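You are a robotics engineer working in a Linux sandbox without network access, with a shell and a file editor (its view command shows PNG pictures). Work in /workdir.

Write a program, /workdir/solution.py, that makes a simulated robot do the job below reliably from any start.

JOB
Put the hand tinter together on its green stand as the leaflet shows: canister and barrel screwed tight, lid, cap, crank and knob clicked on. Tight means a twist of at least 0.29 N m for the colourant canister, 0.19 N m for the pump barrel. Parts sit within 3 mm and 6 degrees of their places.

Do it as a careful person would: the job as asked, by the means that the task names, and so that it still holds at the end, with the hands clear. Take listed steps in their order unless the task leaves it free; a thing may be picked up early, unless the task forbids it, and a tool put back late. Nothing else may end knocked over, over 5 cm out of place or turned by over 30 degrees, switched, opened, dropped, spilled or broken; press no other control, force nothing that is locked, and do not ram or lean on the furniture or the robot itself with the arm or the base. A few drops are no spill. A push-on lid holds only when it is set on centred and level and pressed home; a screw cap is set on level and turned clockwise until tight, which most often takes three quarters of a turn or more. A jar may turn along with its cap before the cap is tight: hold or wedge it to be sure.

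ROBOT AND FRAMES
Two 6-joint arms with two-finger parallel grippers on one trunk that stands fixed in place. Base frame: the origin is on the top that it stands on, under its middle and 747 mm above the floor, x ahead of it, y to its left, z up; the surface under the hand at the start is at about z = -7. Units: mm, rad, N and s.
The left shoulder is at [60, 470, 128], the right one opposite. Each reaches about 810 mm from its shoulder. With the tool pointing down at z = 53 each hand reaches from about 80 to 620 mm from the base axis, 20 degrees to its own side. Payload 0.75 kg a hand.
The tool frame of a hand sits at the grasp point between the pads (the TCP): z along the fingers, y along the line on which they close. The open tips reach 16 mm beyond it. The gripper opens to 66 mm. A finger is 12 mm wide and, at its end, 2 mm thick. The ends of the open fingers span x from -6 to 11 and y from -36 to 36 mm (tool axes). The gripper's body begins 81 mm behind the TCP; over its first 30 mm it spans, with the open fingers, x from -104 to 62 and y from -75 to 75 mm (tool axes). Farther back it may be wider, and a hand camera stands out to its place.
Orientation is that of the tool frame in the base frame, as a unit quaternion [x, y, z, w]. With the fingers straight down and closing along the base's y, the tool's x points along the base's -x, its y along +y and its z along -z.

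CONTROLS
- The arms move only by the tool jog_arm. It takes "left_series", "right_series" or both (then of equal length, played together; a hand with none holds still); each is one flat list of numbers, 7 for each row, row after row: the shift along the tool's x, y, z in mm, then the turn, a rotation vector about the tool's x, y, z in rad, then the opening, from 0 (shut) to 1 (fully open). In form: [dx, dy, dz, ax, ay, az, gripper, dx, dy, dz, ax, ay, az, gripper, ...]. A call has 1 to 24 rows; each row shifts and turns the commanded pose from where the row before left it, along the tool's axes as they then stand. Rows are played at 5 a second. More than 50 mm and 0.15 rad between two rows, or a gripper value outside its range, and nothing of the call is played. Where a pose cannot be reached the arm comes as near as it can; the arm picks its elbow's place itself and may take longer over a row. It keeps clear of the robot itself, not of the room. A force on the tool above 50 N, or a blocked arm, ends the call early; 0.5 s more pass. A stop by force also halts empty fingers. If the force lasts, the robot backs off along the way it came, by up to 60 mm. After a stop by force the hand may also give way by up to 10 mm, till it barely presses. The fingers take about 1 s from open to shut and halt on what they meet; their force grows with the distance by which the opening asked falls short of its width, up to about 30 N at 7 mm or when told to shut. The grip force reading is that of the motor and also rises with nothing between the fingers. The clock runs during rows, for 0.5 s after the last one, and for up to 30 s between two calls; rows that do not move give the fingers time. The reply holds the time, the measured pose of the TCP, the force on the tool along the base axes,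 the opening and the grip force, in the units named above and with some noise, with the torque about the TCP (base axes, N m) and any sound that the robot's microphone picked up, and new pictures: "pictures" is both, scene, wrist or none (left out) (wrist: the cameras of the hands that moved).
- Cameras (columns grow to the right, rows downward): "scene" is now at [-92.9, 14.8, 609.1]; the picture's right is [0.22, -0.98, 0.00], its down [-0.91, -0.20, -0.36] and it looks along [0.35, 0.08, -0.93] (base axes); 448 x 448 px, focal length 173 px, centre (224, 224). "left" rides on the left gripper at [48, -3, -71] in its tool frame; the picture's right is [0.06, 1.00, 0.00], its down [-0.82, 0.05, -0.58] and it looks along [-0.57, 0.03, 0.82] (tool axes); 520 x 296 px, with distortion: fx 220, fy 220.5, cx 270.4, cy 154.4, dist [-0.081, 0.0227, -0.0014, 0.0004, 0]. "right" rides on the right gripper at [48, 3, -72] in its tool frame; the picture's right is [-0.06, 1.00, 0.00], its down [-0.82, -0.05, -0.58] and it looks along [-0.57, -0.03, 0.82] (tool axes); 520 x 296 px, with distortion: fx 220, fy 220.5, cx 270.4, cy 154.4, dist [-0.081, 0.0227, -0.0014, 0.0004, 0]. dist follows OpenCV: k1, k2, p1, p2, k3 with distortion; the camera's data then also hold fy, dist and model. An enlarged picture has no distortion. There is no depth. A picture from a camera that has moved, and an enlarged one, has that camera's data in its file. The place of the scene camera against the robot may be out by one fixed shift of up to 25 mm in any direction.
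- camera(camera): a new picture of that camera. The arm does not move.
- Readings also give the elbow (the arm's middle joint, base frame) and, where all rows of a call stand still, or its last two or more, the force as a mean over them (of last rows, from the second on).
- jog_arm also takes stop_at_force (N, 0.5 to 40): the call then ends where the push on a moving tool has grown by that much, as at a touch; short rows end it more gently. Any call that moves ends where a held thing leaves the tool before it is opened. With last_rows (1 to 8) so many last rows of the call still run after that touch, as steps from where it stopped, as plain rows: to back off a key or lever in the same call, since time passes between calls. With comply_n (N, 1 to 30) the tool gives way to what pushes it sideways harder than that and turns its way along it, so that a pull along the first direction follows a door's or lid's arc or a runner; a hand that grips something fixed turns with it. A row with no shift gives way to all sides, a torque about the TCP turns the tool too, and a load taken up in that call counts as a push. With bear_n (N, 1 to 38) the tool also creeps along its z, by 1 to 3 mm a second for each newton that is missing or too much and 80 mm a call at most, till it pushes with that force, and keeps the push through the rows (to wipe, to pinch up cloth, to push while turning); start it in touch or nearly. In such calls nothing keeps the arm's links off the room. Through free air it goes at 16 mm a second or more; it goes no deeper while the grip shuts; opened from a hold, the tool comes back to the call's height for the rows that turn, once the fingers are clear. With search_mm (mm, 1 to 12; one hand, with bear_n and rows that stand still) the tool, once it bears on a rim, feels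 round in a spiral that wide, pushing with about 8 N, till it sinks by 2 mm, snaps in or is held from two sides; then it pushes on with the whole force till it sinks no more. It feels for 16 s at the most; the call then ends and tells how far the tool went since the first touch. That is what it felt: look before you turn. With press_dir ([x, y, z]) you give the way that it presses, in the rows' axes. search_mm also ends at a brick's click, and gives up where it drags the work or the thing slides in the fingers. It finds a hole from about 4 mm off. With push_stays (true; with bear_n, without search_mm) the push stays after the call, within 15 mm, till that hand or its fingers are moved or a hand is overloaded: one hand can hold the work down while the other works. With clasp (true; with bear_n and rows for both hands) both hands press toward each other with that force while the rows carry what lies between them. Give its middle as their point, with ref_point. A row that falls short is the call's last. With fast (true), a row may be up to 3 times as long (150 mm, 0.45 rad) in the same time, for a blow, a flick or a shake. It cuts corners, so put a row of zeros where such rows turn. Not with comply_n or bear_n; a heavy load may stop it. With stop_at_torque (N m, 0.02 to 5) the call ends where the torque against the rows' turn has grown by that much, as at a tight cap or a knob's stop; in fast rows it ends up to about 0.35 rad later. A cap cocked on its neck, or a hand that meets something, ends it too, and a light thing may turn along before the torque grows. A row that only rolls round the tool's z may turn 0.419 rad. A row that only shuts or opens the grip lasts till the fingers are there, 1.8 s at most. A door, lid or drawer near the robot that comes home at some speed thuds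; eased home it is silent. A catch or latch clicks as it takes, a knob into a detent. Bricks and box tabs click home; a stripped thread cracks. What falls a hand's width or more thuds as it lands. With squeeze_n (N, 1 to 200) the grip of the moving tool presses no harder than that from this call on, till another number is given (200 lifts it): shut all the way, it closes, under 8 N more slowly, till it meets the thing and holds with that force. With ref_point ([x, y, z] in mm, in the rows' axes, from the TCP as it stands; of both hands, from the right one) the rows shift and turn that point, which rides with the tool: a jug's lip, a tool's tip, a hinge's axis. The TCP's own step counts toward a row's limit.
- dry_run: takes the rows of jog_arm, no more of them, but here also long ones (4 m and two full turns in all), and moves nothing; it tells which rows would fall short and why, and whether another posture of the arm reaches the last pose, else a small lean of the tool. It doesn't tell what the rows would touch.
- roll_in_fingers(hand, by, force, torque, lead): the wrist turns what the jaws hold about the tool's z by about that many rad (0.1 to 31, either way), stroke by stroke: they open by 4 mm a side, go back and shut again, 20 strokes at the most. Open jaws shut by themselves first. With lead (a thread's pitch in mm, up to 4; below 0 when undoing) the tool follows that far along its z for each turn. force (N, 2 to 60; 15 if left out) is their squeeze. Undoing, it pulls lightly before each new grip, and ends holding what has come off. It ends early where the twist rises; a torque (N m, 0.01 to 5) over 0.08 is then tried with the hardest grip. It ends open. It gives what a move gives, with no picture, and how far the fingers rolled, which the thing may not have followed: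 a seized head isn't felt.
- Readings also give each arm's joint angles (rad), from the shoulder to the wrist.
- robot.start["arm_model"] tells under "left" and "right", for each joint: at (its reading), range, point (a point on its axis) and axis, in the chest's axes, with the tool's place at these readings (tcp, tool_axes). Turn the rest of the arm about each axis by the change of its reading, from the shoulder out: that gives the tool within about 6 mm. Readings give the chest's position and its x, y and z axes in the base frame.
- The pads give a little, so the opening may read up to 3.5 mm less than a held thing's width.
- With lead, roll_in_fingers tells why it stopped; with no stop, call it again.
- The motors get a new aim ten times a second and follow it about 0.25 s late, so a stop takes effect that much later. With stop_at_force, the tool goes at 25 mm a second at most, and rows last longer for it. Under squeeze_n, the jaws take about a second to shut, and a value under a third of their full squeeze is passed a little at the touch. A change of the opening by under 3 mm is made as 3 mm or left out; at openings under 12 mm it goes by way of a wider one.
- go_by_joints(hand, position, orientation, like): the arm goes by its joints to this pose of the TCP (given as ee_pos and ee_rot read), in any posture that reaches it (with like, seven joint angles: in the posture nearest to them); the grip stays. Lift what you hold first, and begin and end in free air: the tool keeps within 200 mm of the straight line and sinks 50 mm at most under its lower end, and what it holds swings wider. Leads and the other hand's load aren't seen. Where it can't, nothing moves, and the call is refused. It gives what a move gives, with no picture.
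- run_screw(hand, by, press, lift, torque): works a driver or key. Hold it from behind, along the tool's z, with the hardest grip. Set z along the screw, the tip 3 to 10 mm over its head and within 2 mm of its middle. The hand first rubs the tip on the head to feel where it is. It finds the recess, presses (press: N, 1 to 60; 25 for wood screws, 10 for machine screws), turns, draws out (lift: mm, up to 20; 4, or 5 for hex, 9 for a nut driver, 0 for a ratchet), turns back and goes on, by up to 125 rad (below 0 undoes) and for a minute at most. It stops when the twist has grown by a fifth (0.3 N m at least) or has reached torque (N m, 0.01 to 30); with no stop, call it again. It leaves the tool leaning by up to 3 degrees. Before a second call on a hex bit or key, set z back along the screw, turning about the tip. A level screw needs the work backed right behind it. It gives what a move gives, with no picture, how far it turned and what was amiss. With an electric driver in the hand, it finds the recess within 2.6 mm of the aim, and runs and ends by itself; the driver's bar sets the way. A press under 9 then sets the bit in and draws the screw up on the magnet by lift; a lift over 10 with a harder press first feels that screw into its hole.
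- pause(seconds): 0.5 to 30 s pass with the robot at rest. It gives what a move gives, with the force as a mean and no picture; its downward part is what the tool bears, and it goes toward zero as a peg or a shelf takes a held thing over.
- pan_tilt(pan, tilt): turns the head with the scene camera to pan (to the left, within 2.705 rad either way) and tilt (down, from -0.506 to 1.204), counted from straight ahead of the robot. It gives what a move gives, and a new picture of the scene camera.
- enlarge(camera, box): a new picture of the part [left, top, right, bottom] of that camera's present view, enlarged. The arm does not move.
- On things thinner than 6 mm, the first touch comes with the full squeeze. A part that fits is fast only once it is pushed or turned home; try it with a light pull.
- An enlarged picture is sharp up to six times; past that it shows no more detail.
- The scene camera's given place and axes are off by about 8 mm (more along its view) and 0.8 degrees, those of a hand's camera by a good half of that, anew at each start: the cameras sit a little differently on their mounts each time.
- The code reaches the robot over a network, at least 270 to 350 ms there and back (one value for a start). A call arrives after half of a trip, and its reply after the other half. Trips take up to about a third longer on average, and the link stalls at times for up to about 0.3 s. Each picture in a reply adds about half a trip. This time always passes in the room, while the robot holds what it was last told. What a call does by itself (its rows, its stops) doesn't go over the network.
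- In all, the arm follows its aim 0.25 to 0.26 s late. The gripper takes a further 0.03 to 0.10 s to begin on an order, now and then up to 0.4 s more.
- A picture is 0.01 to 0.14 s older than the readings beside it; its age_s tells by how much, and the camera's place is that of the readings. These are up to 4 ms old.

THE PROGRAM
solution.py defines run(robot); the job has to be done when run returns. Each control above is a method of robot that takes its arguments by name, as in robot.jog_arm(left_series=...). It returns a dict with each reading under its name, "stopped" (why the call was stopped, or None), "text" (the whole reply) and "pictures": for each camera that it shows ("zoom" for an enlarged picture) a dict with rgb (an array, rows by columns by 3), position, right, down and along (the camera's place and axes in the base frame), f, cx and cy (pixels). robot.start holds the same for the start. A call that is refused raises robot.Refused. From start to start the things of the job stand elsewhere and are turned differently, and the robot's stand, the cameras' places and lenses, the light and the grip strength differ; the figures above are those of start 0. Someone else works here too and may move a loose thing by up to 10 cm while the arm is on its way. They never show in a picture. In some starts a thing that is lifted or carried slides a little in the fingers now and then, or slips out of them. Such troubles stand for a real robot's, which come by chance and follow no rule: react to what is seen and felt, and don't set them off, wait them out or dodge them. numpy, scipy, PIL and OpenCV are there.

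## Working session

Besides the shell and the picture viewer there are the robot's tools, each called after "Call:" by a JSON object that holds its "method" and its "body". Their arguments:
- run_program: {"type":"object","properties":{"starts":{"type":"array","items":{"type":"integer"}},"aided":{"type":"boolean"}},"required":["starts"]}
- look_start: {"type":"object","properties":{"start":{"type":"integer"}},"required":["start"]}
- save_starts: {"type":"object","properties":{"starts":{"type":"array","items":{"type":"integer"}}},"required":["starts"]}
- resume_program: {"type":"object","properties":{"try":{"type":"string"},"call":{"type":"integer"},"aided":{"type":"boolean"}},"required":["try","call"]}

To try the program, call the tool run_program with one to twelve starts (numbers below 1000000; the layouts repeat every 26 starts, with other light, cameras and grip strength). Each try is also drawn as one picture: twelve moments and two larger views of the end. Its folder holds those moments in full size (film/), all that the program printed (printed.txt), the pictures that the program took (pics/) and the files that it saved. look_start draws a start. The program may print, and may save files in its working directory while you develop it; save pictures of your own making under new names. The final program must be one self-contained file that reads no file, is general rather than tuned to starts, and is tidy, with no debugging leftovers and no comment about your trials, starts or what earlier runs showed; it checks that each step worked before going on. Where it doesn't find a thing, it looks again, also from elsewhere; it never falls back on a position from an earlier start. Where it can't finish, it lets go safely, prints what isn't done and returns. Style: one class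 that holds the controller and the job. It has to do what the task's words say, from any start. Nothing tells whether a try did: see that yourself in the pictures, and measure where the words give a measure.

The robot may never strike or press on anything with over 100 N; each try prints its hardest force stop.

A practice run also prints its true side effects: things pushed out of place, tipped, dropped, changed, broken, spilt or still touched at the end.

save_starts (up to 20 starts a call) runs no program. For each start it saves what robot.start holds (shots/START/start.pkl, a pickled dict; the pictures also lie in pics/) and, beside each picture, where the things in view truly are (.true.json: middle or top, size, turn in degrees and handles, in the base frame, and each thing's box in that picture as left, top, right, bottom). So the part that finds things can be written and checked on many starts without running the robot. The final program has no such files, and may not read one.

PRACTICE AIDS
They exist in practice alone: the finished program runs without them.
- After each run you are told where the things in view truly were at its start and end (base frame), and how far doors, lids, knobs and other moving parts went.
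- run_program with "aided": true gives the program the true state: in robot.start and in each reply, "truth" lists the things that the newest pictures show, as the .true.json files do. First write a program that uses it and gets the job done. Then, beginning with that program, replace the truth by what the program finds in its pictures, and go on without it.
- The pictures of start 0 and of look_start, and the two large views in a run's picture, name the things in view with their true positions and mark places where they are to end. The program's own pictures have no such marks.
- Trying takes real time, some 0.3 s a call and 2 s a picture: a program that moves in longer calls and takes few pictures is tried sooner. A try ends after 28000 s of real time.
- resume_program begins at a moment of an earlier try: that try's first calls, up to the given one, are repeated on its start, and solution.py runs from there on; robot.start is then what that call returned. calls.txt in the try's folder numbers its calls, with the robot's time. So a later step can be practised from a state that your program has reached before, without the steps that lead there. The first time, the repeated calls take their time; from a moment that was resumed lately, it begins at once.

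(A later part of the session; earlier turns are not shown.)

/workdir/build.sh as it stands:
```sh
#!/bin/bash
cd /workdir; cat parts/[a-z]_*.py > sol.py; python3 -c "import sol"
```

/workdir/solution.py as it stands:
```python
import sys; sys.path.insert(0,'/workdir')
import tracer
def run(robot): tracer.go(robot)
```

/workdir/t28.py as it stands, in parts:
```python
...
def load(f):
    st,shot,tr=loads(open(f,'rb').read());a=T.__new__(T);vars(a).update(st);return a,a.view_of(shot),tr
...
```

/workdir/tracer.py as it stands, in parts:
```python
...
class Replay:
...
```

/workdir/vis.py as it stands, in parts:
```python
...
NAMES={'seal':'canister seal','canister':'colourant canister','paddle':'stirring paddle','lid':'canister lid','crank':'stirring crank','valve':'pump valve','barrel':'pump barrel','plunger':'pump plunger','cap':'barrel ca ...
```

```bash
cd /workdir && sed -n 1,40p parts/a_geometry.py; echo ...; sed -n 1,75p parts/f_control.py; grep -n '#' parts/e_arm.py parts/a_geometry.py | cut -c1-190; python3 -m pyflakes sol.py 2>&1 | head; awk 'length>125' sol.py | wc -l; grep -n -i -E 'open\(|pickle|import os|truth|trial|start [0-9]' sol.py
```

```text
"""Assemble the hand tinter on its stand, in the order of its leaflet.

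Every thing is modelled as a few coloured convex solids. The same models serve
to find things in pictures, to measure them by their outlines, and to keep the
hands clear of them. Units are mm, rad, N and s.
"""
import re
from contextlib import contextmanager, suppress
from functools import lru_cache
from itertools import groupby, product
from types import SimpleNamespace as Record

import cv2
import numpy as np
from numpy.linalg import inv, norm
from scipy.ndimage import gaussian_filter1d
from scipy.optimize import least_squares
from scipy.spatial import ConvexHull, cKDTree
from scipy.spatial.transform import Rotation

DEG = np.pi / 180
X, Y, Z = np.eye(3)


# ---------------------------------------------------------------- poses

def frame(rotation=np.eye(3), position=(0, 0, 0)):
    pose = np.eye(4)
    pose[:3, :3], pose[:3, 3] = rotation, position
    return pose


def shift(*position):
    return frame(position=position)


def turn(axis, angle):
    """The pose that turns about a unit axis through the origin; many angles give many poses."""
    x, y, z = axis
    k = np.array([[0, -z, y, 0], [z, 0, -x, 0], [-y, x, 0, 0], [0, 0, 0, 0]])
...

# ---------------------------------------------------------------- calibration

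# What is measured at each start: for each arm six joint offsets and six errors of its camera's
# mount, six errors of the scene camera, and the stand's x, y, z and heading.
SLOTS = {'left': np.arange(12), 'right': np.arange(12, 24), 'scene': np.arange(24, 30), 'stand': np.arange(30, 34)}
ARM_DOUBT = np.r_[np.array([1, 0.6, 0.6, 2, 2, 2.5]) * DEG, 4, 4, 4, [0.5 * DEG] * 3]
DOUBT = np.r_[ARM_DOUBT, ARM_DOUBT, 15, 15, 22, [0.8 * DEG] * 3, 1e3, 1e3, 5, 10]
NOMINAL = np.r_[np.zeros(32), -5, 0]


def true_poses(shot, errors):
    """Where the camera, and the tool that it rides on, were for a picture."""
    own = errors[SLOTS[shot.camera]]
    camera = shot.given @ twist(own[-6:])
    if shot.camera == 'scene':
        return camera, None
    correction = forward(shot.camera, shot.q + own[:6]) @ inv(forward(shot.camera, shot.q))
    return correction @ camera, correction @ shot.tool


def stand_pose(errors):
    x, y, z, heading = errors[SLOTS['stand']]
    return shift(x, y, z) @ turn(Z, heading)


def adjusted(errors, free, evidence):
    """The errors that best explain the edges seen of the stand and the fingers."""
    def misfit(values):
        trial = errors.copy()
        trial[free] = values
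        parts = [((trial - NOMINAL) / DOUBT)[free]]
        for shot, solids, edges in evidence:
            camera, tool = true_poses(shot, trial)
            world = apply(stand_pose(trial) if solids is STAND else tool, edges.points)
            pixels = project(Record(pose=camera, f=edges.f, centre=edges.centre), world)
            error = ((pixels - edges.targets) * edges.normals).sum(1) / 0.6
            parts.append(error / (1 + (error / 2) ** 2) ** 0.25 * np.sqrt(edges.weight * min(1, 40 / len(error))))
        return np.concatenate(parts)
    result = errors.copy()
    result[free] = least_squares(misfit, errors[free], x_scale='jac', ftol=1e-5).x
    return result


# ---------------------------------------------------------------- the controller and the job

NEAR, FAR, HOVER = 50.0, 110.0, 24.0  # from where the hand looks before it grips, and before it inserts
POISE = 4.5  # from where it takes aim
SOFT_SQUEEZE, FULL_SQUEEZE = 3, 200
TURNS, LEAD = 6 * np.pi, 1 / np.pi  # both threads: three turns of 2 mm
SCREW_GRIPS = {'canister': (56, 85, 20), 'barrel': (30, 80, FULL_SQUEEZE)}  # width, height of the tips, squeeze
ATTEMPTS = 8
DEAD_BAND = np.array([1, 1.2, 1.2, 1.5, 1.5, 6]) / 1000
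STEERING = np.array([3, 3, 3, 0.03, 0.03, 0.03])
BUMP = 22.0


class Mishap(Exception):
    """Something went wrong that another attempt may put right."""


class Assembler:
    """Drives both arms. The left one assembles; the right one brings what is beyond its reach."""

    def __init__(self, robot):
        self.robot, self.reading = robot, robot.start
        self.troubles = (Mishap, robot.Refused, ValueError, LookupError, cv2.error)
        self.errors, self.bias = NOMINAL.copy(), np.zeros(3)
        self.hands, self.gains = {}, dict.fromkeys(('scene', *SIDES), np.ones(3))
        for side in SIDES:
            q = joints_in(self.reading, side)
            self.hands[side] = Record(command=q - lag(q, 0), sag=np.zeros(6), drag=np.zeros(6),
                                      mount=inv(forward(side, q)) @ given_pose(robot.start['pictures'][side]),
                                      opening=WIDEST, load=None)
        self.table = Record(height=NOMINAL[32], rim=None)
parts/e_arm.py:2:# ---------------------------------------------------------------- the arms
parts/e_arm.py:87:# ---------------------------------------------------------------- grasps
parts/e_arm.py:89:# Where a part may be held, the best place first: its width and height there, and how far the tips pass it.
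parts/e_arm.py:103:# To get a part out of a corner, it may also be held by a handle (x, then as above) or by its end faces (width).
parts/e_arm.py:123:        end_on = ramp(norm((tools @ CAMERA)[:, :2], axis=1), 32, 12) * (name in RACK_PLACES)  # a rod hides its own foot
parts/a_geometry.py:25:# ---------------------------------------------------------------- poses
parts/a_geometry.py:80:# ---------------------------------------------------------------- solids
python3.13: No module named pyflakes
0
902:        trial = errors.copy()
903:        trial[free] = values
904:        parts = [((trial - NOMINAL) / DOUBT)[free]]
906:            camera, tool = true_poses(shot, trial)
907:            world = apply(stand_pose(trial) if solids is STAND else tool, edges.points)
```

```bash
cd /workdir; cat > t38.py <<'E'
from tracer import *
for run in sys.argv[1:]:
    L=Replay(run).L;S=pickle.load(open(f'runs/{run}/states.pkl','rb'))
    for name,nxt in(('canister','paddle'),('barrel','plunger')):
        n=[x[0] for x in S if x[1]=='screw' and x[2][0]==name][-1];m=[x[0] for x in S if x[1]=='step' and x[2][0]==nxt][0]
        I=[i for i in range(n,m) if 'stop_at_torque' in L[i][1] and L[i][2].get('stopped')];out=[]
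        for i in range(I[-1]-1,min(I[-1]+9,m)):
            r=L[i][2];t=[t for t in r.get('truth',[]) if t['name']==NAMES[name]]
            if 'left_ee_pos' in r: out.append('q%.2f T%.2f w%.0f y%s%s'%(r['left_joint angles'][-1],r['left_wrist_torque'][2],r['left_width'],t and int(t[0]['yaw']),'*'*bool(r['stopped'])))
        print(run,name,' | '.join(out))
E
./py t38.py 060_start136 060_start130 060_start105
```

```text
060_start136 canister q2.89 T-0.05 w55 y43 | q1.32 T-0.60 w55 y-42* | q1.33 T-0.06 w66 y-42 | q1.33 T0.01 w66 y-42 | q2.89 T-0.04 w66 y-42 | q2.90 T-0.03 w66 y-42 | q2.91 T0.01 w54 y-42 | q2.51 T0.13 w54 y-43 | q2.51 T0.00 w66 y-43 | q2.51 T-0.01 w66 y-43
060_start136 barrel q2.89 T0.00 w29 y-95 | q1.89 T-0.26 w29 y-152* | q1.90 T-0.06 w42 y-152 | q1.90 T-0.02 w42 y-152 | q2.90 T-0.02 w42 y-152 | q2.90 T-0.04 w42 y-152 | q2.90 T-0.01 w29 y-152 | q2.52 T0.31 w29 y-152 | q2.51 T0.07 w42 y-152 | q2.51 T0.05 w42 y-152
060_start130 canister q2.90 T0.05 w54 y128 | q1.32 T-0.88 w54 y39* | q1.35 T-0.02 w66 y39 | q1.35 T-0.08 w66 y39 | q2.90 T-0.03 w66 y39 | q2.90 T0.05 w54 y39 | q2.52 T0.34 w55 y37 | q2.51 T0.10 w66 y37 | q2.51 T-0.02 w66 y37
060_start130 barrel q2.89 T-0.09 w29 y-31 | q2.52 T-0.28 w29 y-51* | q2.53 T-0.08 w42 y-51 | q2.52 T0.04 w42 y-51 | q2.89 T-0.03 w42 y-51 | q2.90 T-0.04 w42 y-51 | q2.90 T-0.07 w29 y-51 | q2.53 T0.69 w29 y-51 | q2.50 T0.04 w42 y-51 | q2.50 T-0.02 w42 y-51
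060_start105 canister q2.90 T0.01 w55 y112 | q1.36 T-0.98 w55 y23* | q1.39 T-0.01 w66 y23 | q1.39 T-0.03 w66 y23 | q2.89 T-0.04 w66 y23 | q2.90 T-0.05 w66 y23 | q2.91 T0.03 w55 y23 | q2.55 T1.16 w54 y20 | q2.51 T-0.02 w66 y20 | q2.51 T0.02 w66 y20
060_start105 barrel q2.91 T-0.05 w29 y-16 | q2.87 T-0.25 w29 y-12* | q2.88 T-0.04 w42 y-12 | q2.88 T0.01 w42 y-12 | q2.90 T-0.05 w42 y-12 | q2.90 T-0.02 w42 y-12 | q2.90 T-0.08 w29 y-12 | q2.53 T0.83 w29 y-17 | q2.50 T0.03 w42 y-17 | q2.50 T0.01 w42 y-17
```

```bash
cd /workdir && sed -i 's/\btrial\b/guess/g' parts/f_control.py && ./build.sh && cp sol.py solution.py && python3 - <<'E'
import ast,re
s=open('/workdir/solution.py').read();t=ast.parse(s)
names=[n.name for n in ast.walk(t) if isinstance(n,(ast.FunctionDef,ast.ClassDef))]+[x.id for n in t.body if isinstance(n,ast.Assign) for tg in n.targets for x in ast.walk(tg) if isinstance(x,ast.Name)]+[a.asname or a.name for n in t.body if isinstance(n,(ast.Import,ast.ImportFrom)) for a in n.names]
print('unused:',[n for n in names if len(re.findall(r'\b%s\b'%n,s))<2])
E
mkdir -p /tmp/iso && cp solution.py /tmp/iso/ && cd /tmp/iso && python3 -c "import solution; print('ok')"; cd /workdir
```

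```text
unused: ['__init__']
ok
```

Call:
{"method": "run_program", "body": {"starts": [5000,5001,5002,5003,5004,5005,5006,5007,5008,5009,5010,5011], "aided": false}}

```text
start 5000: the program ran to its end; ended at 1591 s after 891 calls; force stops 0; side effects: none; picture: runs/061_start5000/film.png
truly, at the start (base frame, mm): canister seal middle [123.0, 131.0, -4.0], turned 170.0 degrees; stirring paddle middle [339.0, -43.0, 52.0], turned -95.0 degrees; pump valve middle [250.0, -111.0, 4.0], turned 94.0 degrees; pump plunger middle [333.0, -108.0, 49.0], turned -95.0 degrees; dose collar middle [270.0, -232.0, -1.0], turned 83.0 degrees; colourant canister middle [62.0, 271.0, 20.0], turned 39.0 degrees; canister lid middle [304.0, 306.0, 0.0], turned 134.0 degrees; stirring crank middle [351.0, 93.0, 1.0], turned 53.0 degrees; pump barrel middle [122.0, -37.0, 9.0], turned -106.0 degrees; barrel cap middle [420.0, 148.0, 0.0], turned 25.0 degrees; plunger knob middle [373.0, 23.0, 5.0], turned 120.0 degrees; leaflet middle [601.0, 96.0, 124.0], turned -108.0 degrees; teal t-shirt middle [323.0, -439.0, 24.0], its own corners (two of the hem, then the upper outer ends) [[244.0, -437.0, -7.0], [316.0, -434.0, -7.0], [363.0, -541.0, -7.0], [275.0, -358.0, -7.0]], the middle of its top edge [404.0, -468.0, -3.0], 20% lying open
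truly, at the end (base frame, mm): stirring paddle middle [256.0, 159.0, 143.0], turned -94.0 degrees; pump plunger middle [249.0, 75.0, 143.0], turned -52.0 degrees; dose collar middle [249.0, 75.0, 175.0], turned 168.0 degrees; colourant canister middle [256.0, 160.0, 122.0], turned 96.0 degrees; canister lid middle [256.0, 160.0, 177.0], turned 144.0 degrees; stirring crank middle [255.0, 144.0, 202.0], turned -96.0 degrees; pump barrel middle [249.0, 75.0, 109.0], turned -22.0 degrees; barrel cap middle [249.0, 75.0, 159.0], turned 19.0 degrees; plunger knob middle [249.0, 75.0, 199.0], turned 86.0 degrees; teal t-shirt middle [323.0, -439.0, 24.0], its own corners (two of the hem, then the upper outer ends) [[244.0, -437.0, -7.0], [316.0, -434.0, -7.0], [363.0, -541.0, -7.0], [275.0, -358.0, -7.0]], the middle of its top edge [404.0, -468.0, -3.0], 20% lying open; leaflet middle [539.0, -668.0, 124.0], turned -95.0 degrees
paddle: it does not lie well between the fingers

start 5001: the program ran to its end; ended at 1995 s after 1239 calls; force stops 0; side effects: none; picture: runs/061_start5001/film.png
truly, at the start (base frame, mm): canister seal middle [367.0, 266.0, -5.0], turned 7.0 degrees; stirring paddle middle [352.0, -5.0, 52.0], turned -92.0 degrees; pump valve middle [404.0, 202.0, 3.0], turned 74.0 degrees; pump plunger middle [350.0, -70.0, 48.0], turned -92.0 degrees; dose collar middle [76.0, -70.0, -2.0], turned -143.0 degrees; colourant canister middle [107.0, 180.0, 19.0], turned 91.0 degrees; canister lid middle [142.0, 308.0, 0.0], turned -145.0 degrees; stirring crank middle [348.0, 159.0, 0.0], turned -154.0 degrees; pump barrel middle [438.0, -118.0, 8.0], turned 105.0 degrees; barrel cap middle [257.0, -195.0, 0.0], turned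 94.0 degrees; plunger knob middle [422.0, 47.0, 4.0], turned -147.0 degrees; leaflet middle [622.0, 65.0, 124.0], turned -91.0 degrees; teal t-shirt middle [359.0, -401.0, 23.0], its own corners (two of the hem, then the upper outer ends) [[279.0, -404.0, -7.0], [352.0, -397.0, -8.0], [405.0, -501.0, -8.0], [306.0, -323.0, -8.0]], the middle of its top edge [442.0, -426.0, -4.0], 20% lying open
truly, at the end (base frame, mm): canister seal middle [257.0, 193.0, 65.0], turned -30.0 degrees; stirring paddle middle [258.0, 192.0, 143.0], turned -89.0 degrees; pump valve middle [255.0, 108.0, 74.0], turned 43.0 degrees; pump plunger middle [255.0, 107.0, 142.0], turned -3.0 degrees; dose collar middle [256.0, 107.0, 174.0], turned -54.0 degrees; colourant canister middle [257.0, 193.0, 122.0], turned 67.0 degrees; canister lid middle [257.0, 193.0, 177.0], turned 167.0 degrees; stirring crank middle [262.0, 178.0, 202.0], turned -73.0 degrees; pump barrel middle [255.0, 108.0, 109.0], turned -151.0 degrees; barrel cap middle [255.0, 108.0, 159.0], turned 168.0 degrees; plunger knob middle [255.0, 107.0, 198.0], turned 168.0 degrees; teal t-shirt middle [359.0, -401.0, 23.0], its own corners (two of the hem, then the upper outer ends) [[279.0, -404.0, -7.0], [352.0, -397.0, -8.0], [405.0, -501.0, -8.0], [306.0, -323.0, -8.0]], the middle of its top edge [442.0, -426.0, -4.0], 20% lying open; leaflet middle [588.0, -617.0, 124.0], turned -92.0 degrees
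seal: it slipped out of the fingers
canister: it does not go in
canister: it slipped out of the fingers
crank: it does not go in

start 5002: the program ran to its end; ended at 1515 s after 817 calls; force stops 0; side effects: none; picture: runs/061_start5002/film.png
truly, at the start (base frame, mm): canister seal middle [157.0, 67.0, -3.0], turned 17.0 degrees; stirring paddle middle [371.0, -5.0, 54.0], turned -91.0 degrees; pump valve middle [514.0, -37.0, 5.0], turned -67.0 degrees; pump plunger middle [370.0, -70.0, 50.0], turned -91.0 degrees; dose collar middle [466.0, 7.0, 0.0], turned -105.0 degrees; colourant canister middle [313.0, 314.0, 21.0], turned 137.0 degrees; canister lid middle [430.0, 250.0, 2.0], turned -5.0 degrees; stirring crank middle [382.0, 493.0, 2.0], turned 146.0 degrees; pump barrel middle [96.0, -25.0, 10.0], turned -114.0 degrees; barrel cap middle [144.0, 232.0, 2.0], turned -7.0 degrees; plunger knob middle [236.0, -99.0, 6.0], turned -4.0 degrees; leaflet middle [637.0, 243.0, 126.0], turned -86.0 degrees; teal t-shirt middle [385.0, -401.0, 25.0], its own corners (two of the hem, then the upper outer ends) [[306.0, -404.0, -5.0], [378.0, -396.0, -6.0], [433.0, -499.0, -6.0], [331.0, -323.0, -6.0]], the middle of its top edge [468.0, -424.0, -2.0], 20% lying open
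truly, at the end (base frame, mm): stirring paddle middle [273.0, 191.0, 145.0], turned -92.0 degrees; pump plunger middle [272.0, 106.0, 144.0], turned -62.0 degrees; dose collar middle [272.0, 106.0, 176.0], turned -121.0 degrees; colourant canister middle [273.0, 191.0, 124.0], turned 53.0 degrees; canister lid middle [273.0, 191.0, 179.0], turned -48.0 degrees; stirring crank middle [273.0, 176.0, 204.0], turned -91.0 degrees; pump barrel middle [272.0, 106.0, 111.0], turned -106.0 degrees; barrel cap middle [272.0, 106.0, 161.0], turned 51.0 degrees; plunger knob middle [272.0, 106.0, 200.0], turned 42.0 degrees; teal t-shirt middle [385.0, -401.0, 25.0], its own corners (two of the hem, then the upper outer ends) [[306.0, -404.0, -5.0], [378.0, -396.0, -6.0], [433.0, -499.0, -6.0], [331.0, -323.0, -6.0]], the middle of its top edge [468.0, -424.0, -2.0], 20% lying open

start 5003: the program ran to its end; ended at 1353 s after 819 calls; force stops 0; side effects: none; picture: runs/061_start5003/film.png
truly, at the start (base frame, mm): canister seal middle [398.0, 290.0, 3.0], turned 154.0 degrees; stirring paddle middle [363.0, -26.0, 59.0], turned -96.0 degrees; pump valve middle [373.0, 38.0, 11.0], turned 70.0 degrees; pump plunger middle [356.0, -91.0, 56.0], turned -96.0 degrees; dose collar middle [452.0, 141.0, 6.0], turned -110.0 degrees; colourant canister middle [181.0, 23.0, 27.0], turned 103.0 degrees; canister lid middle [340.0, 452.0, 7.0], turned 115.0 degrees; stirring crank middle [195.0, 375.0, 8.0], turned 119.0 degrees; pump barrel middle [251.0, -110.0, 16.0], turned -128.0 degrees; barrel cap middle [204.0, 289.0, 7.0], turned -21.0 degrees; plunger knob middle [388.0, 172.0, 12.0], turned -139.0 degrees; teal t-shirt middle [338.0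, -422.0, 31.0], its own corners (two of the hem, then the upper outer ends) [[259.0, -418.0, 0.0], [331.0, -417.0, 0.0], [376.0, -525.0, 0.0], [292.0, -339.0, 0.0]], the middle of its top edge [419.0, -453.0, 4.0], 20% lying open; leaflet middle [550.0, -655.0, 131.0], turned -96.0 degrees
truly, at the end (base frame, mm): canister seal middle [285.0, 178.0, 73.0], turned 148.0 degrees; stirring paddle middle [284.0, 178.0, 150.0], turned -95.0 degrees; pump valve middle [275.0, 94.0, 82.0], turned -146.0 degrees; pump plunger middle [275.0, 94.0, 150.0], turned -57.0 degrees; dose collar middle [275.0, 94.0, 182.0], turned -130.0 degrees; colourant canister middle [284.0, 178.0, 129.0], turned 29.0 degrees; canister lid middle [284.0, 178.0, 184.0], turned 109.0 degrees; stirring crank middle [282.0, 163.0, 209.0], turned -99.0 degrees; pump barrel middle [275.0, 94.0, 116.0], turned 25.0 degrees; barrel cap middle [275.0, 94.0, 166.0], turned -12.0 degrees; plunger knob middle [275.0, 94.0, 206.0], turned -129.0 degrees; teal t-shirt middle [338.0, -422.0, 31.0], its own corners (two of the hem, then the upper outer ends) [[259.0, -418.0, 0.0], [331.0, -417.0, 0.0], [376.0, -525.0, 0.0], [292.0, -339.0, 0.0]], the middle of its top edge [419.0, -453.0, 4.0], 20% lying open; leaflet middle [550.0, -655.0, 131.0], turned -96.0 degrees

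start 5004: the program ran to its end; ended at 1362 s after 813 calls; force stops 0; side effects: none; picture: runs/061_start5004/film.png
truly, at the start (base frame, mm): canister seal middle [101.0, 231.0, -2.0], turned 116.0 degrees; stirring paddle middle [372.0, 64.0, 55.0], turned -93.0 degrees; pump plunger middle [369.0, -1.0, 51.0], turned -93.0 degrees; dose collar middle [176.0, 178.0, 1.0], turned -146.0 degrees; colourant canister middle [441.0, 231.0, 22.0], turned -88.0 degrees; canister lid middle [153.0, 316.0, 3.0], turned -166.0 degrees; stirring crank middle [371.0, 392.0, 3.0], turned -26.0 degrees; pump barrel middle [377.0, -136.0, 12.0], turned 127.0 degrees; barrel cap middle [439.0, -59.0, 3.0], turned -3.0 degrees; plunger knob middle [256.0, -133.0, 7.0], turned -1.0 degrees; teal t-shirt middle [370.0, -332.0, 26.0], its own corners (two of the hem, then the upper outer ends) [[291.0, -333.0, -4.0], [363.0, -328.0, -4.0], [414.0, -433.0, -5.0], [319.0, -253.0, -5.0]], the middle of its top edge [453.0, -359.0, -1.0], 20% lying open; leaflet middle [595.0, -553.0, 127.0], turned -93.0 degrees; leaflet middle [619.0, 144.0, 127.0], turned -88.0 degrees
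truly, at the end (base frame, mm): stirring paddle middle [282.0, 263.0, 146.0], turned -93.0 degrees; pump plunger middle [278.0, 178.0, 146.0], turned -126.0 degrees; dose collar middle [278.0, 178.0, 178.0], turned -91.0 degrees; colourant canister middle [282.0, 263.0, 125.0], turned -112.0 degrees; canister lid middle [282.0, 263.0, 180.0], turned 177.0 degrees; stirring crank middle [281.0, 248.0, 205.0], turned -93.0 degrees; pump barrel middle [278.0, 179.0, 112.0], turned -118.0 degrees; barrel cap middle [278.0, 179.0, 162.0], turned 54.0 degrees; plunger knob middle [278.0, 178.0, 202.0], turned 55.0 degrees; teal t-shirt middle [370.0, -332.0, 26.0], its own corners (two of the hem, then the upper outer ends) [[291.0, -333.0, -4.0], [363.0, -328.0, -4.0], [414.0, -433.0, -5.0], [319.0, -253.0, -5.0]], the middle of its top edge [453.0, -359.0, -1.0], 20% lying open; leaflet middle [595.0, -553.0, 127.0], turned -93.0 degrees

start 5005: the program ran to its end; ended at 1378 s after 813 calls; force stops 0; side effects: none; picture: runs/061_start5005/film.png
truly, at the start (base frame, mm): canister seal middle [248.0, 111.0, 1.0], turned 64.0 degrees; stirring paddle middle [359.0, 66.0, 58.0], turned -98.0 degrees; pump plunger middle [350.0, 2.0, 54.0], turned -98.0 degrees; dose collar middle [84.0, 75.0, 4.0], turned 59.0 degrees; colourant canister middle [83.0, 303.0, 25.0], turned -105.0 degrees; canister lid middle [446.0, 516.0, 6.0], turned 5.0 degrees; stirring crank middle [415.0, 152.0, 6.0], turned 178.0 degrees; pump barrel middle [247.0, 5.0, 14.0], turned -119.0 degrees; barrel cap middle [174.0, 290.0, 6.0], turned 18.0 degrees; plunger knob middle [269.0, -90.0, 10.0], turned -7.0 degrees; leaflet middle [527.0, -568.0, 130.0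], turned -98.0 degrees; teal t-shirt middle [322.0, -328.0, 29.0], its own corners (two of the hem, then the upper outer ends) [[243.0, -322.0, -2.0], [316.0, -323.0, -2.0], [357.0, -432.0, -2.0], [278.0, -244.0, -2.0]], the middle of its top edge [402.0, -362.0, 2.0], 20% lying open
truly, at the end (base frame, mm): stirring paddle middle [286.0, 273.0, 149.0], turned -99.0 degrees; pump plunger middle [275.0, 189.0, 148.0], turned -128.0 degrees; dose collar middle [275.0, 189.0, 180.0], turned 141.0 degrees; colourant canister middle [286.0, 273.0, 128.0], turned 45.0 degrees; canister lid middle [286.0, 273.0, 183.0], turned -18.0 degrees; stirring crank middle [284.0, 258.0, 208.0], turned -98.0 degrees; pump barrel middle [275.0, 189.0, 115.0], turned -174.0 degrees; barrel cap middle [275.0, 189.0, 165.0], turned 12.0 degrees; plunger knob middle [275.0, 189.0, 204.0], turned -29.0 degrees; leaflet middle [527.0, -568.0, 130.0], turned -98.0 degrees; teal t-shirt middle [322.0, -328.0, 29.0], its own corners (two of the hem, then the upper outer ends) [[243.0, -322.0, -2.0], [316.0, -323.0, -2.0], [357.0, -432.0, -2.0], [278.0, -244.0, -2.0]], the middle of its top edge [402.0, -362.0, 2.0], 20% lying open; folded teal t-shirt middle [190.0, -889.0, 28.0], turned -97.0 degrees
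crank: the fingers met something

start 5006: the program ran to its end; ended at 1483 s after 904 calls; force stops 0; side effects: none; picture: runs/061_start5006/film.png
truly, at the start (base frame, mm): canister seal middle [150.0, 107.0, 4.0], turned 53.0 degrees; stirring paddle middle [374.0, -19.0, 60.0], turned -90.0 degrees; pump valve middle [297.0, -160.0, 12.0], turned -171.0 degrees; pump plunger middle [374.0, -84.0, 57.0], turned -90.0 degrees; dose collar middle [95.0, 229.0, 7.0], turned 36.0 degrees; colourant canister middle [294.0, 395.0, 28.0], turned 12.0 degrees; canister lid middle [470.0, 414.0, 8.0], turned 92.0 degrees; stirring crank middle [158.0, 225.0, 8.0], turned -156.0 degrees; pump barrel middle [136.0, -112.0, 17.0], turned -77.0 degrees; barrel cap middle [289.0, -86.0, 8.0], turned -159.0 degrees; plunger knob middle [228.0, 19.0, 13.0], turned 71.0 degrees; teal t-shirt middle [394.0, -414.0, 31.0], its own corners (two of the hem, then the upper outer ends) [[315.0, -420.0, 1.0], [387.0, -410.0, 1.0], [443.0, -513.0, 1.0], [338.0, -338.0, 1.0]], the middle of its top edge [477.0, -436.0, 5.0], 20% lying open; leaflet middle [558.0, 82.0, 132.0], turned -79.0 degrees; leaflet middle [630.0, -623.0, 132.0], turned -90.0 degrees
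truly, at the end (base frame, mm): stirring paddle middle [273.0, 175.0, 151.0], turned -83.0 degrees; pump plunger middle [273.0, 91.0, 151.0], turned -43.0 degrees; dose collar middle [273.0, 90.0, 183.0], turned 110.0 degrees; colourant canister middle [273.0, 176.0, 130.0], turned -77.0 degrees; canister lid middle [273.0, 175.0, 186.0], turned 74.0 degrees; stirring crank middle [273.0, 159.0, 210.0], turned -90.0 degrees; pump barrel middle [273.0, 91.0, 117.0], turned 124.0 degrees; barrel cap middle [273.0, 91.0, 167.0], turned -98.0 degrees; plunger knob middle [273.0, 91.0, 207.0], turned 57.0 degrees; teal t-shirt middle [394.0, -414.0, 31.0], its own corners (two of the hem, then the upper outer ends) [[315.0, -420.0, 1.0], [387.0, -410.0, 1.0], [443.0, -513.0, 1.0], [338.0, -338.0, 1.0]], the middle of its top edge [477.0, -436.0, 5.0], 20% lying open
seal: it slipped out of the fingers

start 5007: the program ran to its end; ended at 1534 s after 879 calls; force stops 0; side effects: none; picture: runs/061_start5007/film.png
truly, at the start (base frame, mm): canister seal middle [266.0, 448.0, -5.0], turned -44.0 degrees; stirring paddle middle [347.0, 44.0, 52.0], turned -83.0 degrees; pump valve middle [428.0, 173.0, 3.0], turned 99.0 degrees; pump plunger middle [354.0, -21.0, 48.0], turned -83.0 degrees; dose collar middle [424.0, 220.0, -2.0], turned -55.0 degrees; colourant canister middle [224.0, 29.0, 19.0], turned -179.0 degrees; canister lid middle [392.0, 309.0, 0.0], turned -129.0 degrees; stirring crank middle [202.0, 363.0, 0.0], turned -137.0 degrees; pump barrel middle [220.0, -177.0, 8.0], turned -132.0 degrees; barrel cap middle [448.0, -19.0, 0.0], turned -136.0 degrees; plunger knob middle [147.0, 172.0, 4.0], turned 137.0 degrees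; teal t-shirt middle [411.0, -347.0, 23.0], its own corners (two of the hem, then the upper outer ends) [[333.0, -361.0, -7.0], [404.0, -344.0, -8.0], [472.0, -439.0, -8.0], [348.0, -277.0, -8.0]], the middle of its top edge [497.0, -360.0, -4.0], 20% lying open; leaflet middle [670.0, -527.0, 124.0], turned -83.0 degrees; leaflet middle [617.0, 175.0, 124.0], turned -83.0 degrees
truly, at the end (base frame, mm): canister seal middle [225.0, 226.0, 65.0], turned -53.0 degrees; stirring paddle middle [224.0, 225.0, 143.0], turned -84.0 degrees; pump valve middle [235.0, 141.0, 74.0], turned 122.0 degrees; pump plunger middle [234.0, 141.0, 142.0], turned -17.0 degrees; dose collar middle [235.0, 141.0, 174.0], turned -91.0 degrees; colourant canister middle [224.0, 225.0, 122.0], turned -178.0 degrees; canister lid middle [224.0, 225.0, 177.0], turned 179.0 degrees; stirring crank middle [226.0, 210.0, 202.0], turned -84.0 degrees; pump barrel middle [234.0, 141.0, 109.0], turned -63.0 degrees; barrel cap middle [234.0, 141.0, 159.0], turned 97.0 degrees; plunger knob middle [235.0, 140.0, 198.0], turned 129.0 degrees; teal t-shirt middle [411.0, -347.0, 23.0], its own corners (two of the hem, then the upper outer ends) [[333.0, -361.0, -7.0], [404.0, -344.0, -8.0], [472.0, -439.0, -8.0], [348.0, -277.0, -8.0]], the middle of its top edge [497.0, -360.0, -4.0], 20% lying open
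plunger: the fingers met something

start 5008: the program ran to its end; ended at 1454 s after 850 calls; force stops 0; side effects: none; picture: runs/061_start5008/film.png
truly, at the start (base frame, mm): canister seal middle [239.0, 363.0, -5.0], turned -37.0 degrees; stirring paddle middle [341.0, 52.0, 52.0], turned -81.0 degrees; pump valve middle [451.0, 32.0, 3.0], turned 115.0 degrees; pump plunger middle [351.0, -12.0, 48.0], turned -81.0 degrees; dose collar middle [125.0, 120.0, -2.0], turned 47.0 degrees; colourant canister middle [328.0, 191.0, 19.0], turned 107.0 degrees; canister lid middle [233.0, 479.0, 0.0], turned -159.0 degrees; stirring crank middle [104.0, 240.0, 0.0], turned -89.0 degrees; pump barrel middle [456.0, -118.0, 8.0], turned -168.0 degrees; barrel cap middle [241.0, 3.0, 0.0], turned 86.0 degrees; plunger knob middle [114.0, 18.0, 4.0], turned 53.0 degrees; teal t-shirt middle [422.0, -335.0, 23.0], its own corners (two of the hem, then the upper outer ends) [[345.0, -353.0, -7.0], [414.0, -332.0, -8.0], [486.0, -424.0, -8.0], [355.0, -268.0, -8.0]], the middle of its top edge [508.0, -344.0, -4.0], 20% lying open; leaflet middle [688.0, -504.0, 124.0], turned -81.0 degrees; leaflet middle [566.0, 273.0, 124.0], turned -77.0 degrees
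truly, at the end (base frame, mm): stirring paddle middle [211.0, 228.0, 143.0], turned -80.0 degrees; pump valve middle [224.0, 145.0, 74.0], turned 19.0 degrees; pump plunger middle [224.0, 145.0, 142.0], turned -99.0 degrees; dose collar middle [224.0, 145.0, 174.0], turned 101.0 degrees; colourant canister middle [211.0, 229.0, 122.0], turned 52.0 degrees; canister lid middle [211.0, 229.0, 177.0], turned -165.0 degrees; stirring crank middle [213.0, 213.0, 202.0], turned -82.0 degrees; pump barrel middle [224.0, 145.0, 109.0], turned 86.0 degrees; barrel cap middle [224.0, 145.0, 159.0], turned 125.0 degrees; plunger knob middle [224.0, 145.0, 198.0], turned 81.0 degrees; teal t-shirt middle [422.0, -335.0, 23.0], its own corners (two of the hem, then the upper outer ends) [[345.0, -353.0, -7.0], [414.0, -332.0, -8.0], [486.0, -424.0, -8.0], [355.0, -268.0, -8.0]], the middle of its top edge [508.0, -344.0, -4.0], 20% lying open
crank: the fingers met something

start 5009: the program ran to its end; ended at 1685 s after 941 calls; force stops 0; side effects: none; picture: runs/061_start5009/film.png
truly, at the start (base frame, mm): canister seal middle [382.0, 116.0, 2.0], turned 66.0 degrees; stirring paddle middle [336.0, -8.0, 58.0], turned -96.0 degrees; pump plunger middle [330.0, -73.0, 55.0], turned -96.0 degrees; dose collar middle [375.0, 52.0, 5.0], turned 158.0 degrees; colourant canister middle [495.0, 444.0, 26.0], turned 120.0 degrees; canister lid middle [378.0, 400.0, 6.0], turned -30.0 degrees; stirring crank middle [159.0, 358.0, 7.0], turned 51.0 degrees; pump barrel middle [245.0, -39.0, 15.0], turned -120.0 degrees; barrel cap middle [234.0, 290.0, 6.0], turned -158.0 degrees; plunger knob middle [134.0, 154.0, 11.0], turned 66.0 degrees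; leaflet middle [619.0, 36.0, 130.0], turned -96.0 degrees
truly, at the end (base frame, mm): canister seal middle [256.0, 196.0, 72.0], turned 30.0 degrees; stirring paddle middle [256.0, 196.0, 149.0], turned -97.0 degrees; pump plunger middle [248.0, 111.0, 149.0], turned -19.0 degrees; dose collar middle [248.0, 111.0, 181.0], turned 135.0 degrees; colourant canister middle [256.0, 196.0, 128.0], turned 31.0 degrees; canister lid middle [256.0, 196.0, 183.0], turned -66.0 degrees; stirring crank middle [254.0, 180.0, 208.0], turned -96.0 degrees; pump barrel middle [248.0, 111.0, 115.0], turned 99.0 degrees; barrel cap middle [248.0, 111.0, 165.0], turned -145.0 degrees; plunger knob middle [248.0, 111.0, 205.0], turned -137.0 degrees; teal t-shirt middle [315.0, -403.0, 30.0], its own corners (two of the hem, then the upper outer ends) [[236.0, -400.0, -1.0], [309.0, -399.0, -1.0], [355.0, -506.0, -1.0], [268.0, -322.0, -1.0]], the middle of its top edge [396.0, -434.0, 3.0], 20% lying open; leaflet middle [529.0, -635.0, 130.0], turned -96.0 degrees
seal: it slipped out of the fingers
crank: it slipped out of the fingers
knob: it slipped out of the fingers

start 5010: the program ran to its end; ended at 1629 s after 987 calls; force stops 0; side effects: none; picture: runs/061_start5010/film.png
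truly, at the start (base frame, mm): canister seal middle [268.0, 501.0, -1.0], turned 99.0 degrees; stirring paddle middle [282.0, 37.0, 56.0], turned -93.0 degrees; pump valve middle [364.0, 203.0, 7.0], turned 174.0 degrees; pump plunger middle [278.0, -28.0, 52.0], turned -93.0 degrees; dose collar middle [35.0, 191.0, 2.0], turned -94.0 degrees; colourant canister middle [321.0, 400.0, 23.0], turned 1.0 degrees; canister lid middle [300.0, 144.0, 4.0], turned -70.0 degrees; stirring crank middle [249.0, 301.0, 6.0], turned -172.0 degrees; pump barrel middle [361.0, -135.0, 12.0], turned 29.0 degrees; barrel cap middle [146.0, -41.0, 4.0], turned 111.0 degrees; plunger knob middle [59.0, 273.0, 8.0], turned 17.0 degrees; leaflet middle [499.0, -582.0, 128.0], turned -93.0 degrees; teal t-shirt middle [276.0, -359.0, 27.0], its own corners (two of the hem, then the upper outer ends) [[197.0, -359.0, -3.0], [269.0, -354.0, -3.0], [319.0, -460.0, -4.0], [226.0, -279.0, -4.0]], the middle of its top edge [358.0, -386.0, 0.0], 20% lying open; leaflet middle [552.0, 286.0, 128.0], turned -90.0 degrees
truly, at the end (base frame, mm): canister seal middle [194.0, 238.0, 69.0], turned 67.0 degrees; stirring paddle middle [193.0, 238.0, 147.0], turned -89.0 degrees; pump valve middle [188.0, 153.0, 78.0], turned 81.0 degrees; pump plunger middle [188.0, 153.0, 146.0], turned -109.0 degrees; dose collar middle [189.0, 153.0, 179.0], turned -66.0 degrees; colourant canister middle [193.0, 238.0, 126.0], turned 36.0 degrees; canister lid middle [193.0, 238.0, 181.0], turned -89.0 degrees; stirring crank middle [192.0, 222.0, 206.0], turned -93.0 degrees; pump barrel middle [188.0, 153.0, 113.0], turned 2.0 degrees; barrel cap middle [188.0, 153.0, 163.0], turned 152.0 degrees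; plunger knob middle [189.0, 153.0, 203.0], turned 44.0 degrees; leaflet middle [499.0, -582.0, 128.0], turned -93.0 degrees; teal t-shirt middle [276.0, -359.0, 27.0], its own corners (two of the hem, then the upper outer ends) [[197.0, -359.0, -3.0], [269.0, -354.0, -3.0], [319.0, -460.0, -4.0], [226.0, -279.0, -4.0]], the middle of its top edge [358.0, -386.0, 0.0], 20% lying open
barrel: the fingers met something

start 5011: the program ran to its end; ended at 1562 s after 910 calls; force stops 1, the hardest at 50 N; side effects: none; picture: runs/061_start5011/film.png
truly, at the start (base frame, mm): canister seal middle [145.0, 281.0, 3.0], turned 20.0 degrees; stirring paddle middle [374.0, 21.0, 60.0], turned -86.0 degrees; pump valve middle [254.0, -105.0, 11.0], turned -108.0 degrees; pump plunger middle [378.0, -44.0, 56.0], turned -86.0 degrees; dose collar middle [316.0, -87.0, 6.0], turned -88.0 degrees; colourant canister middle [418.0, 145.0, 27.0], turned -87.0 degrees; canister lid middle [382.0, 446.0, 8.0], turned -177.0 degrees; stirring crank middle [210.0, 324.0, 8.0], turned 68.0 degrees; pump barrel middle [470.0, -74.0, 16.0], turned -109.0 degrees; barrel cap middle [120.0, -85.0, 8.0], turned -163.0 degrees; plunger knob middle [149.0, -183.0, 12.0], turned 85.0 degrees; teal t-shirt middle [416.0, -373.0, 31.0], its own corners (two of the hem, then the upper outer ends) [[337.0, -382.0, 0.0], [409.0, -369.0, 0.0], [471.0, -468.0, 0.0], [357.0, -299.0, 0.0]], the middle of its top edge [501.0, -390.0, 4.0], 20% lying open; leaflet middle [631.0, 173.0, 132.0], turned -92.0 degrees
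truly, at the end (base frame, mm): stirring paddle middle [262.0, 209.0, 150.0], turned -83.0 degrees; pump valve middle [267.0, 125.0, 82.0], turned -62.0 degrees; pump plunger middle [267.0, 125.0, 150.0], turned 4.0 degrees; dose collar middle [267.0, 124.0, 182.0], turned -40.0 degrees; colourant canister middle [262.0, 210.0, 130.0], turned 121.0 degrees; canister lid middle [262.0, 210.0, 185.0], turned 97.0 degrees; stirring crank middle [263.0, 194.0, 209.0], turned -89.0 degrees; pump barrel middle [267.0, 125.0, 117.0], turned -101.0 degrees; barrel cap middle [267.0, 125.0, 167.0], turned -131.0 degrees; plunger knob middle [268.0, 124.0, 206.0], turned 75.0 degrees; teal t-shirt middle [416.0, -373.0, 31.0], its own corners (two of the hem, then the upper outer ends) [[337.0, -382.0, 0.0], [409.0, -369.0, 0.0], [471.0, -468.0, 0.0], [357.0, -299.0, 0.0]], the middle of its top edge [501.0, -390.0, 4.0], 20% lying open
crank: the hand met something
```

```bash
cd /workdir; ls runs/061_start5001; ls runs/061_start5001/pics | wc -l;  ls runs/061_start5001/pics | sed -n '100,104p'; sed -n '600,604p' runs/061_start5001/calls.txt | cut -c1-200; sed -n 87,138p parts/e_arm.py
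```

```text
calls.txt
film
film.png
pics
printed.txt
solution.py
210
1256_zoom.png
1269_zoom.json
1269_zoom.png
1287_zoom.json
1287_zoom.png
600 1036.9 s jog_arm
601 1038.0 s jog_arm
602 1039.5 s jog_arm
603 1040.7 s jog_arm
604 1042.0 s jog_arm
# ---------------------------------------------------------------- grasps

# Where a part may be held, the best place first: its width and height there, and how far the tips pass it.
SITES = {
    'seal': [(38, 4, 2), (38, 5, 1)],
    'canister': [(56, 80, 6), (56, 58, 6), (56, 36, 6), (56, 18, 6)],
    'paddle': [(12, 97, 4), (12, 98, 1.5), (12, 80, 3), (12, 13, 3)],
    'lid': [(58, 12, 4.5), (58, 13, 2), (58, 11, 1)],
    'crank': [(22, 10.5, 4), (22, 12.5, 2)],
    'valve': [(16, 18.5, 4), (16, 19, 2), (16, 16.5, 1.5)],
    'barrel': [(30, 75, 6), (30, 52, 6), (36, 18, 5), (30, 80, 3), (30, 52, 3)],
    'plunger': [(12, 82, 4), (12, 80, 2), (12, 50, 3), (23, 7, 3)],
    'cap': [(34, 12.5, 4.5), (34, 13, 2), (34, 11, 1)],
    'collar': [(24, 7.5, 4), (24, 9, 2.5)],
    'knob': [(30, 19, 4), (30, 19, 2)],
}
# To get a part out of a corner, it may also be held by a handle (x, then as above) or by its end faces (width).
HANDLES = {'crank': (35, 12, 19, 3)}
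FACES = {'crank': 16.5, 'valve': 24, 'knob': 26}


@lru_cache(None)
def grasps_of(name):
    """All ways to hold a part. Those with the same key differ only by the part's symmetry."""
    across = (0, 15, 30, 40, 48, 56, 70, 90, 110, 124, 132, 140, 180), (0, 180)
    sites = [(0, *site, *across, 0) for site in SITES[name]]
    sites += [(*HANDLES[name], *across, 12)] if name in HANDLES else []
    sites += [(0, FACES[name], FACES[name] / 2, 3, (90,), (90, 270), 4)] if name in FACES else []
    rows = []
    for rank, (x, width, height, beyond, slants, rolls, makeshift) in enumerate(sites):
        opening = min(WIDEST, width + (9 if name == 'crank' else 14))
        slant, around, roll = (a.ravel() for a in np.meshgrid(slants, range(0, 360, 15), rolls))
        tools = (shift(x, 0, height) @ pointing(around * DEG, slant * DEG, roll * DEG)
                 @ shift(-PAD_X, 0, beyond - TIP))
        gap = clearance(placed(tools, hand_balls(opening)), [body(SHAPES[name], np.eye(4))], 4)
        key = ((rank * 360 + slant) * 360 + roll) * 360 + around % {'crank': 360, 'paddle': 180}.get(name, 1)
        end_on = ramp(norm((tools @ CAMERA)[:, :2], axis=1), 32, 12) * (name in RACK_PLACES)  # a rod hides its own foot
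        cost = 1.5 * rank + makeshift + slant / 8 + 4 - gap + 12 * end_on
        rows += [(*row, width, opening) for *row, free in zip(tools, key, cost, gap > 0.8) if free]
    return Record(**dict(zip(('tools', 'key', 'cost', 'width', 'opening'), map(np.array, zip(*rows)))))


def set_downs(name):
    """The attitudes in which a part may be put on the table. Lid and cap also tip upright from their rim."""
    solids = SHAPES[name]
    lying = {'lid': [(84,)], 'cap': [(88,)], 'seal': [], 'collar': [], 'crank': [(8, 90), (8, -90)],
             'paddle': [(90, 0, 78)], 'barrel': [(92.6,)], 'plunger': [(93.8,)], 'knob': [(70,), (90,)]}.get(name, [(90,)])
    poses = [] if name == 'paddle' else [turn(Z, yaw * DEG) for yaw in range(0, 360, 90 if name == 'crank' else 360)]
    poses += [rest for rest in KINDS[name].rests if rest[2, 2] < -0.9]
    poses += [turn(Z, yaw * DEG) @ resting(solids, *a) for a in lying for yaw in range(0, 360, 45)]
    return [shift(*-apply(pose, middle_of(solids))[:2], 0) @ pose for pose in poses]
```

```bash
cd /workdir && cat > t39.py <<'E'
# true headings of paddle and crank over a run
from tracer import *
for r in [r for p in sys.argv[1:] for r in sorted(glob.glob('runs/'+p))]:
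    run=os.path.basename(r)
    try: L=Replay(run).L;S=pickle.load(open(f'{r}/states.pkl','rb'))
    except Exception: continue
    st={}
    for x in S:
        if x[1]=='step': st.setdefault(x[2][0],x[0])
    if 'valve' not in st or 'seal' not in st: continue
    def seq(name): return [(i,t['yaw'],t['centre'][2]) for i,(_,_,x) in enumerate(L) if x.get('pictures') for t in x.get('truth',[]) if t['name']==NAMES[name]]
    P,C=seq('paddle'),seq('crank');h=P[0][1]
    def last(Q,n,mod): q=[y for i,y,z in Q if i<=n];return '%5.1f'%((q[-1]-h+mod/2)%mod-mod/2) if q else '    ?'
    print(run.ljust(13),'paddle',*[last(P,n,180) for n in(st['lid'],st['crank'],st['valve'],1e9)],' crank',*[last(C,n,360) for n in(st['valve'],st.get('barrel',1e9),st.get('cap',1e9),1e9)])
E
./py t39.py '060*' '059*' '057*'
```

```text
060_start105  paddle   0.0   0.0  -1.0  -1.0  crank  -1.0  -1.0  -1.0  -1.0
060_start127  paddle   0.0   0.0   1.0   1.0  crank  -1.0  -1.0  -1.0  -1.0
060_start128  paddle   0.0   0.0   0.0   0.0  crank  -1.0  -1.0  -1.0  -1.0
060_start129  paddle   1.0   1.0   1.0   0.0  crank  -1.0  -3.0  -3.0  -3.0
060_start130  paddle   0.0   0.0   1.0   3.0  crank   0.0   3.0   3.0   3.0
060_start131  paddle  -2.0  -2.0  -3.0  -3.0  crank  -1.0  -1.0  -1.0  -1.0
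060_start132  paddle   0.0   0.0   2.0   2.0  crank  -1.0  -1.0  -1.0  -1.0
060_start133  paddle  -1.0  -1.0  -1.0   0.0  crank   0.0   0.0   0.0   0.0
060_start134  paddle   0.0   0.0   0.0   0.0  crank  -1.0  -1.0  -1.0  -1.0
060_start135  paddle   0.0   0.0   0.0   1.0  crank   0.0   2.0   2.0   2.0
060_start136  paddle   2.0   2.0   3.0   3.0  crank   0.0   0.0   0.0   0.0
060_start137  paddle   0.0   0.0  -1.0  -1.0  crank  -2.0  -2.0  -2.0  -2.0
059_start107  paddle   0.0   0.0   0.0   1.0  crank   0.0   0.0   0.0   0.0
059_start117  paddle   0.0   0.0  -2.0  -2.0  crank   0.0   0.0   0.0   0.0
059_start118  paddle  -1.0  -1.0   0.0   0.0  crank   2.0   2.0   2.0   2.0
059_start119  paddle  -1.0  -1.0   0.0   0.0  crank   0.0   0.0   0.0   0.0
059_start120  paddle   1.0   1.0   0.0   0.0  crank   0.0   0.0   0.0   0.0
059_start121  paddle   1.0   1.0   2.0   1.0  crank   0.0  -1.0  -1.0  -1.0
059_start122  paddle  -1.0  -1.0   0.0  -1.0  crank  -2.0  -2.0  -2.0  -2.0
059_start123  paddle   0.0   0.0   2.0   3.0  crank  -3.0  -3.0  -3.0  -3.0
059_start124  paddle   1.0   1.0   0.0   0.0  crank   0.0  -1.0  -1.0  -1.0
059_start125  paddle   1.0   1.0   1.0   1.0  crank   0.0   0.0   0.0   0.0
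059_start126  paddle  -2.0  -2.0  -1.0  -1.0  crank  -1.0  -1.0  -1.0  -1.0
057_start106  paddle   0.0   0.0   0.0  -1.0  crank   1.0  -1.0  -1.0  -1.0
057_start107  paddle   0.0   0.0   2.0   2.0  crank   1.0   0.0   0.0   0.0
057_start108  paddle   1.0   1.0   1.0   1.0  crank   0.0   0.0   0.0   0.0
057_start109  paddle   0.0   0.0   2.0   2.0  crank   2.0   2.0   2.0   2.0
057_start110  paddle   1.0   1.0   1.0   2.0  crank   1.0   1.0   1.0   1.0
057_start111  paddle   0.0   0.0   0.0   0.0  crank  -1.0  -1.0  -1.0  -1.0
057_start112  paddle  -1.0  -1.0   1.0   1.0  crank  -1.0  -1.0  -1.0  -1.0
057_start113  paddle   0.0   0.0   0.0   0.0  crank  -1.0  -2.0  -2.0  -2.0
057_start114  paddle   0.0   0.0  -1.0  -1.0  crank   1.0   1.0   1.0   1.0
057_start115  paddle  -1.0  -1.0  -1.0   0.0  crank   0.0   0.0   0.0   0.0
057_start116  paddle   1.0   1.0   1.0   1.0  crank   1.0   1.0   1.0   1.0
```

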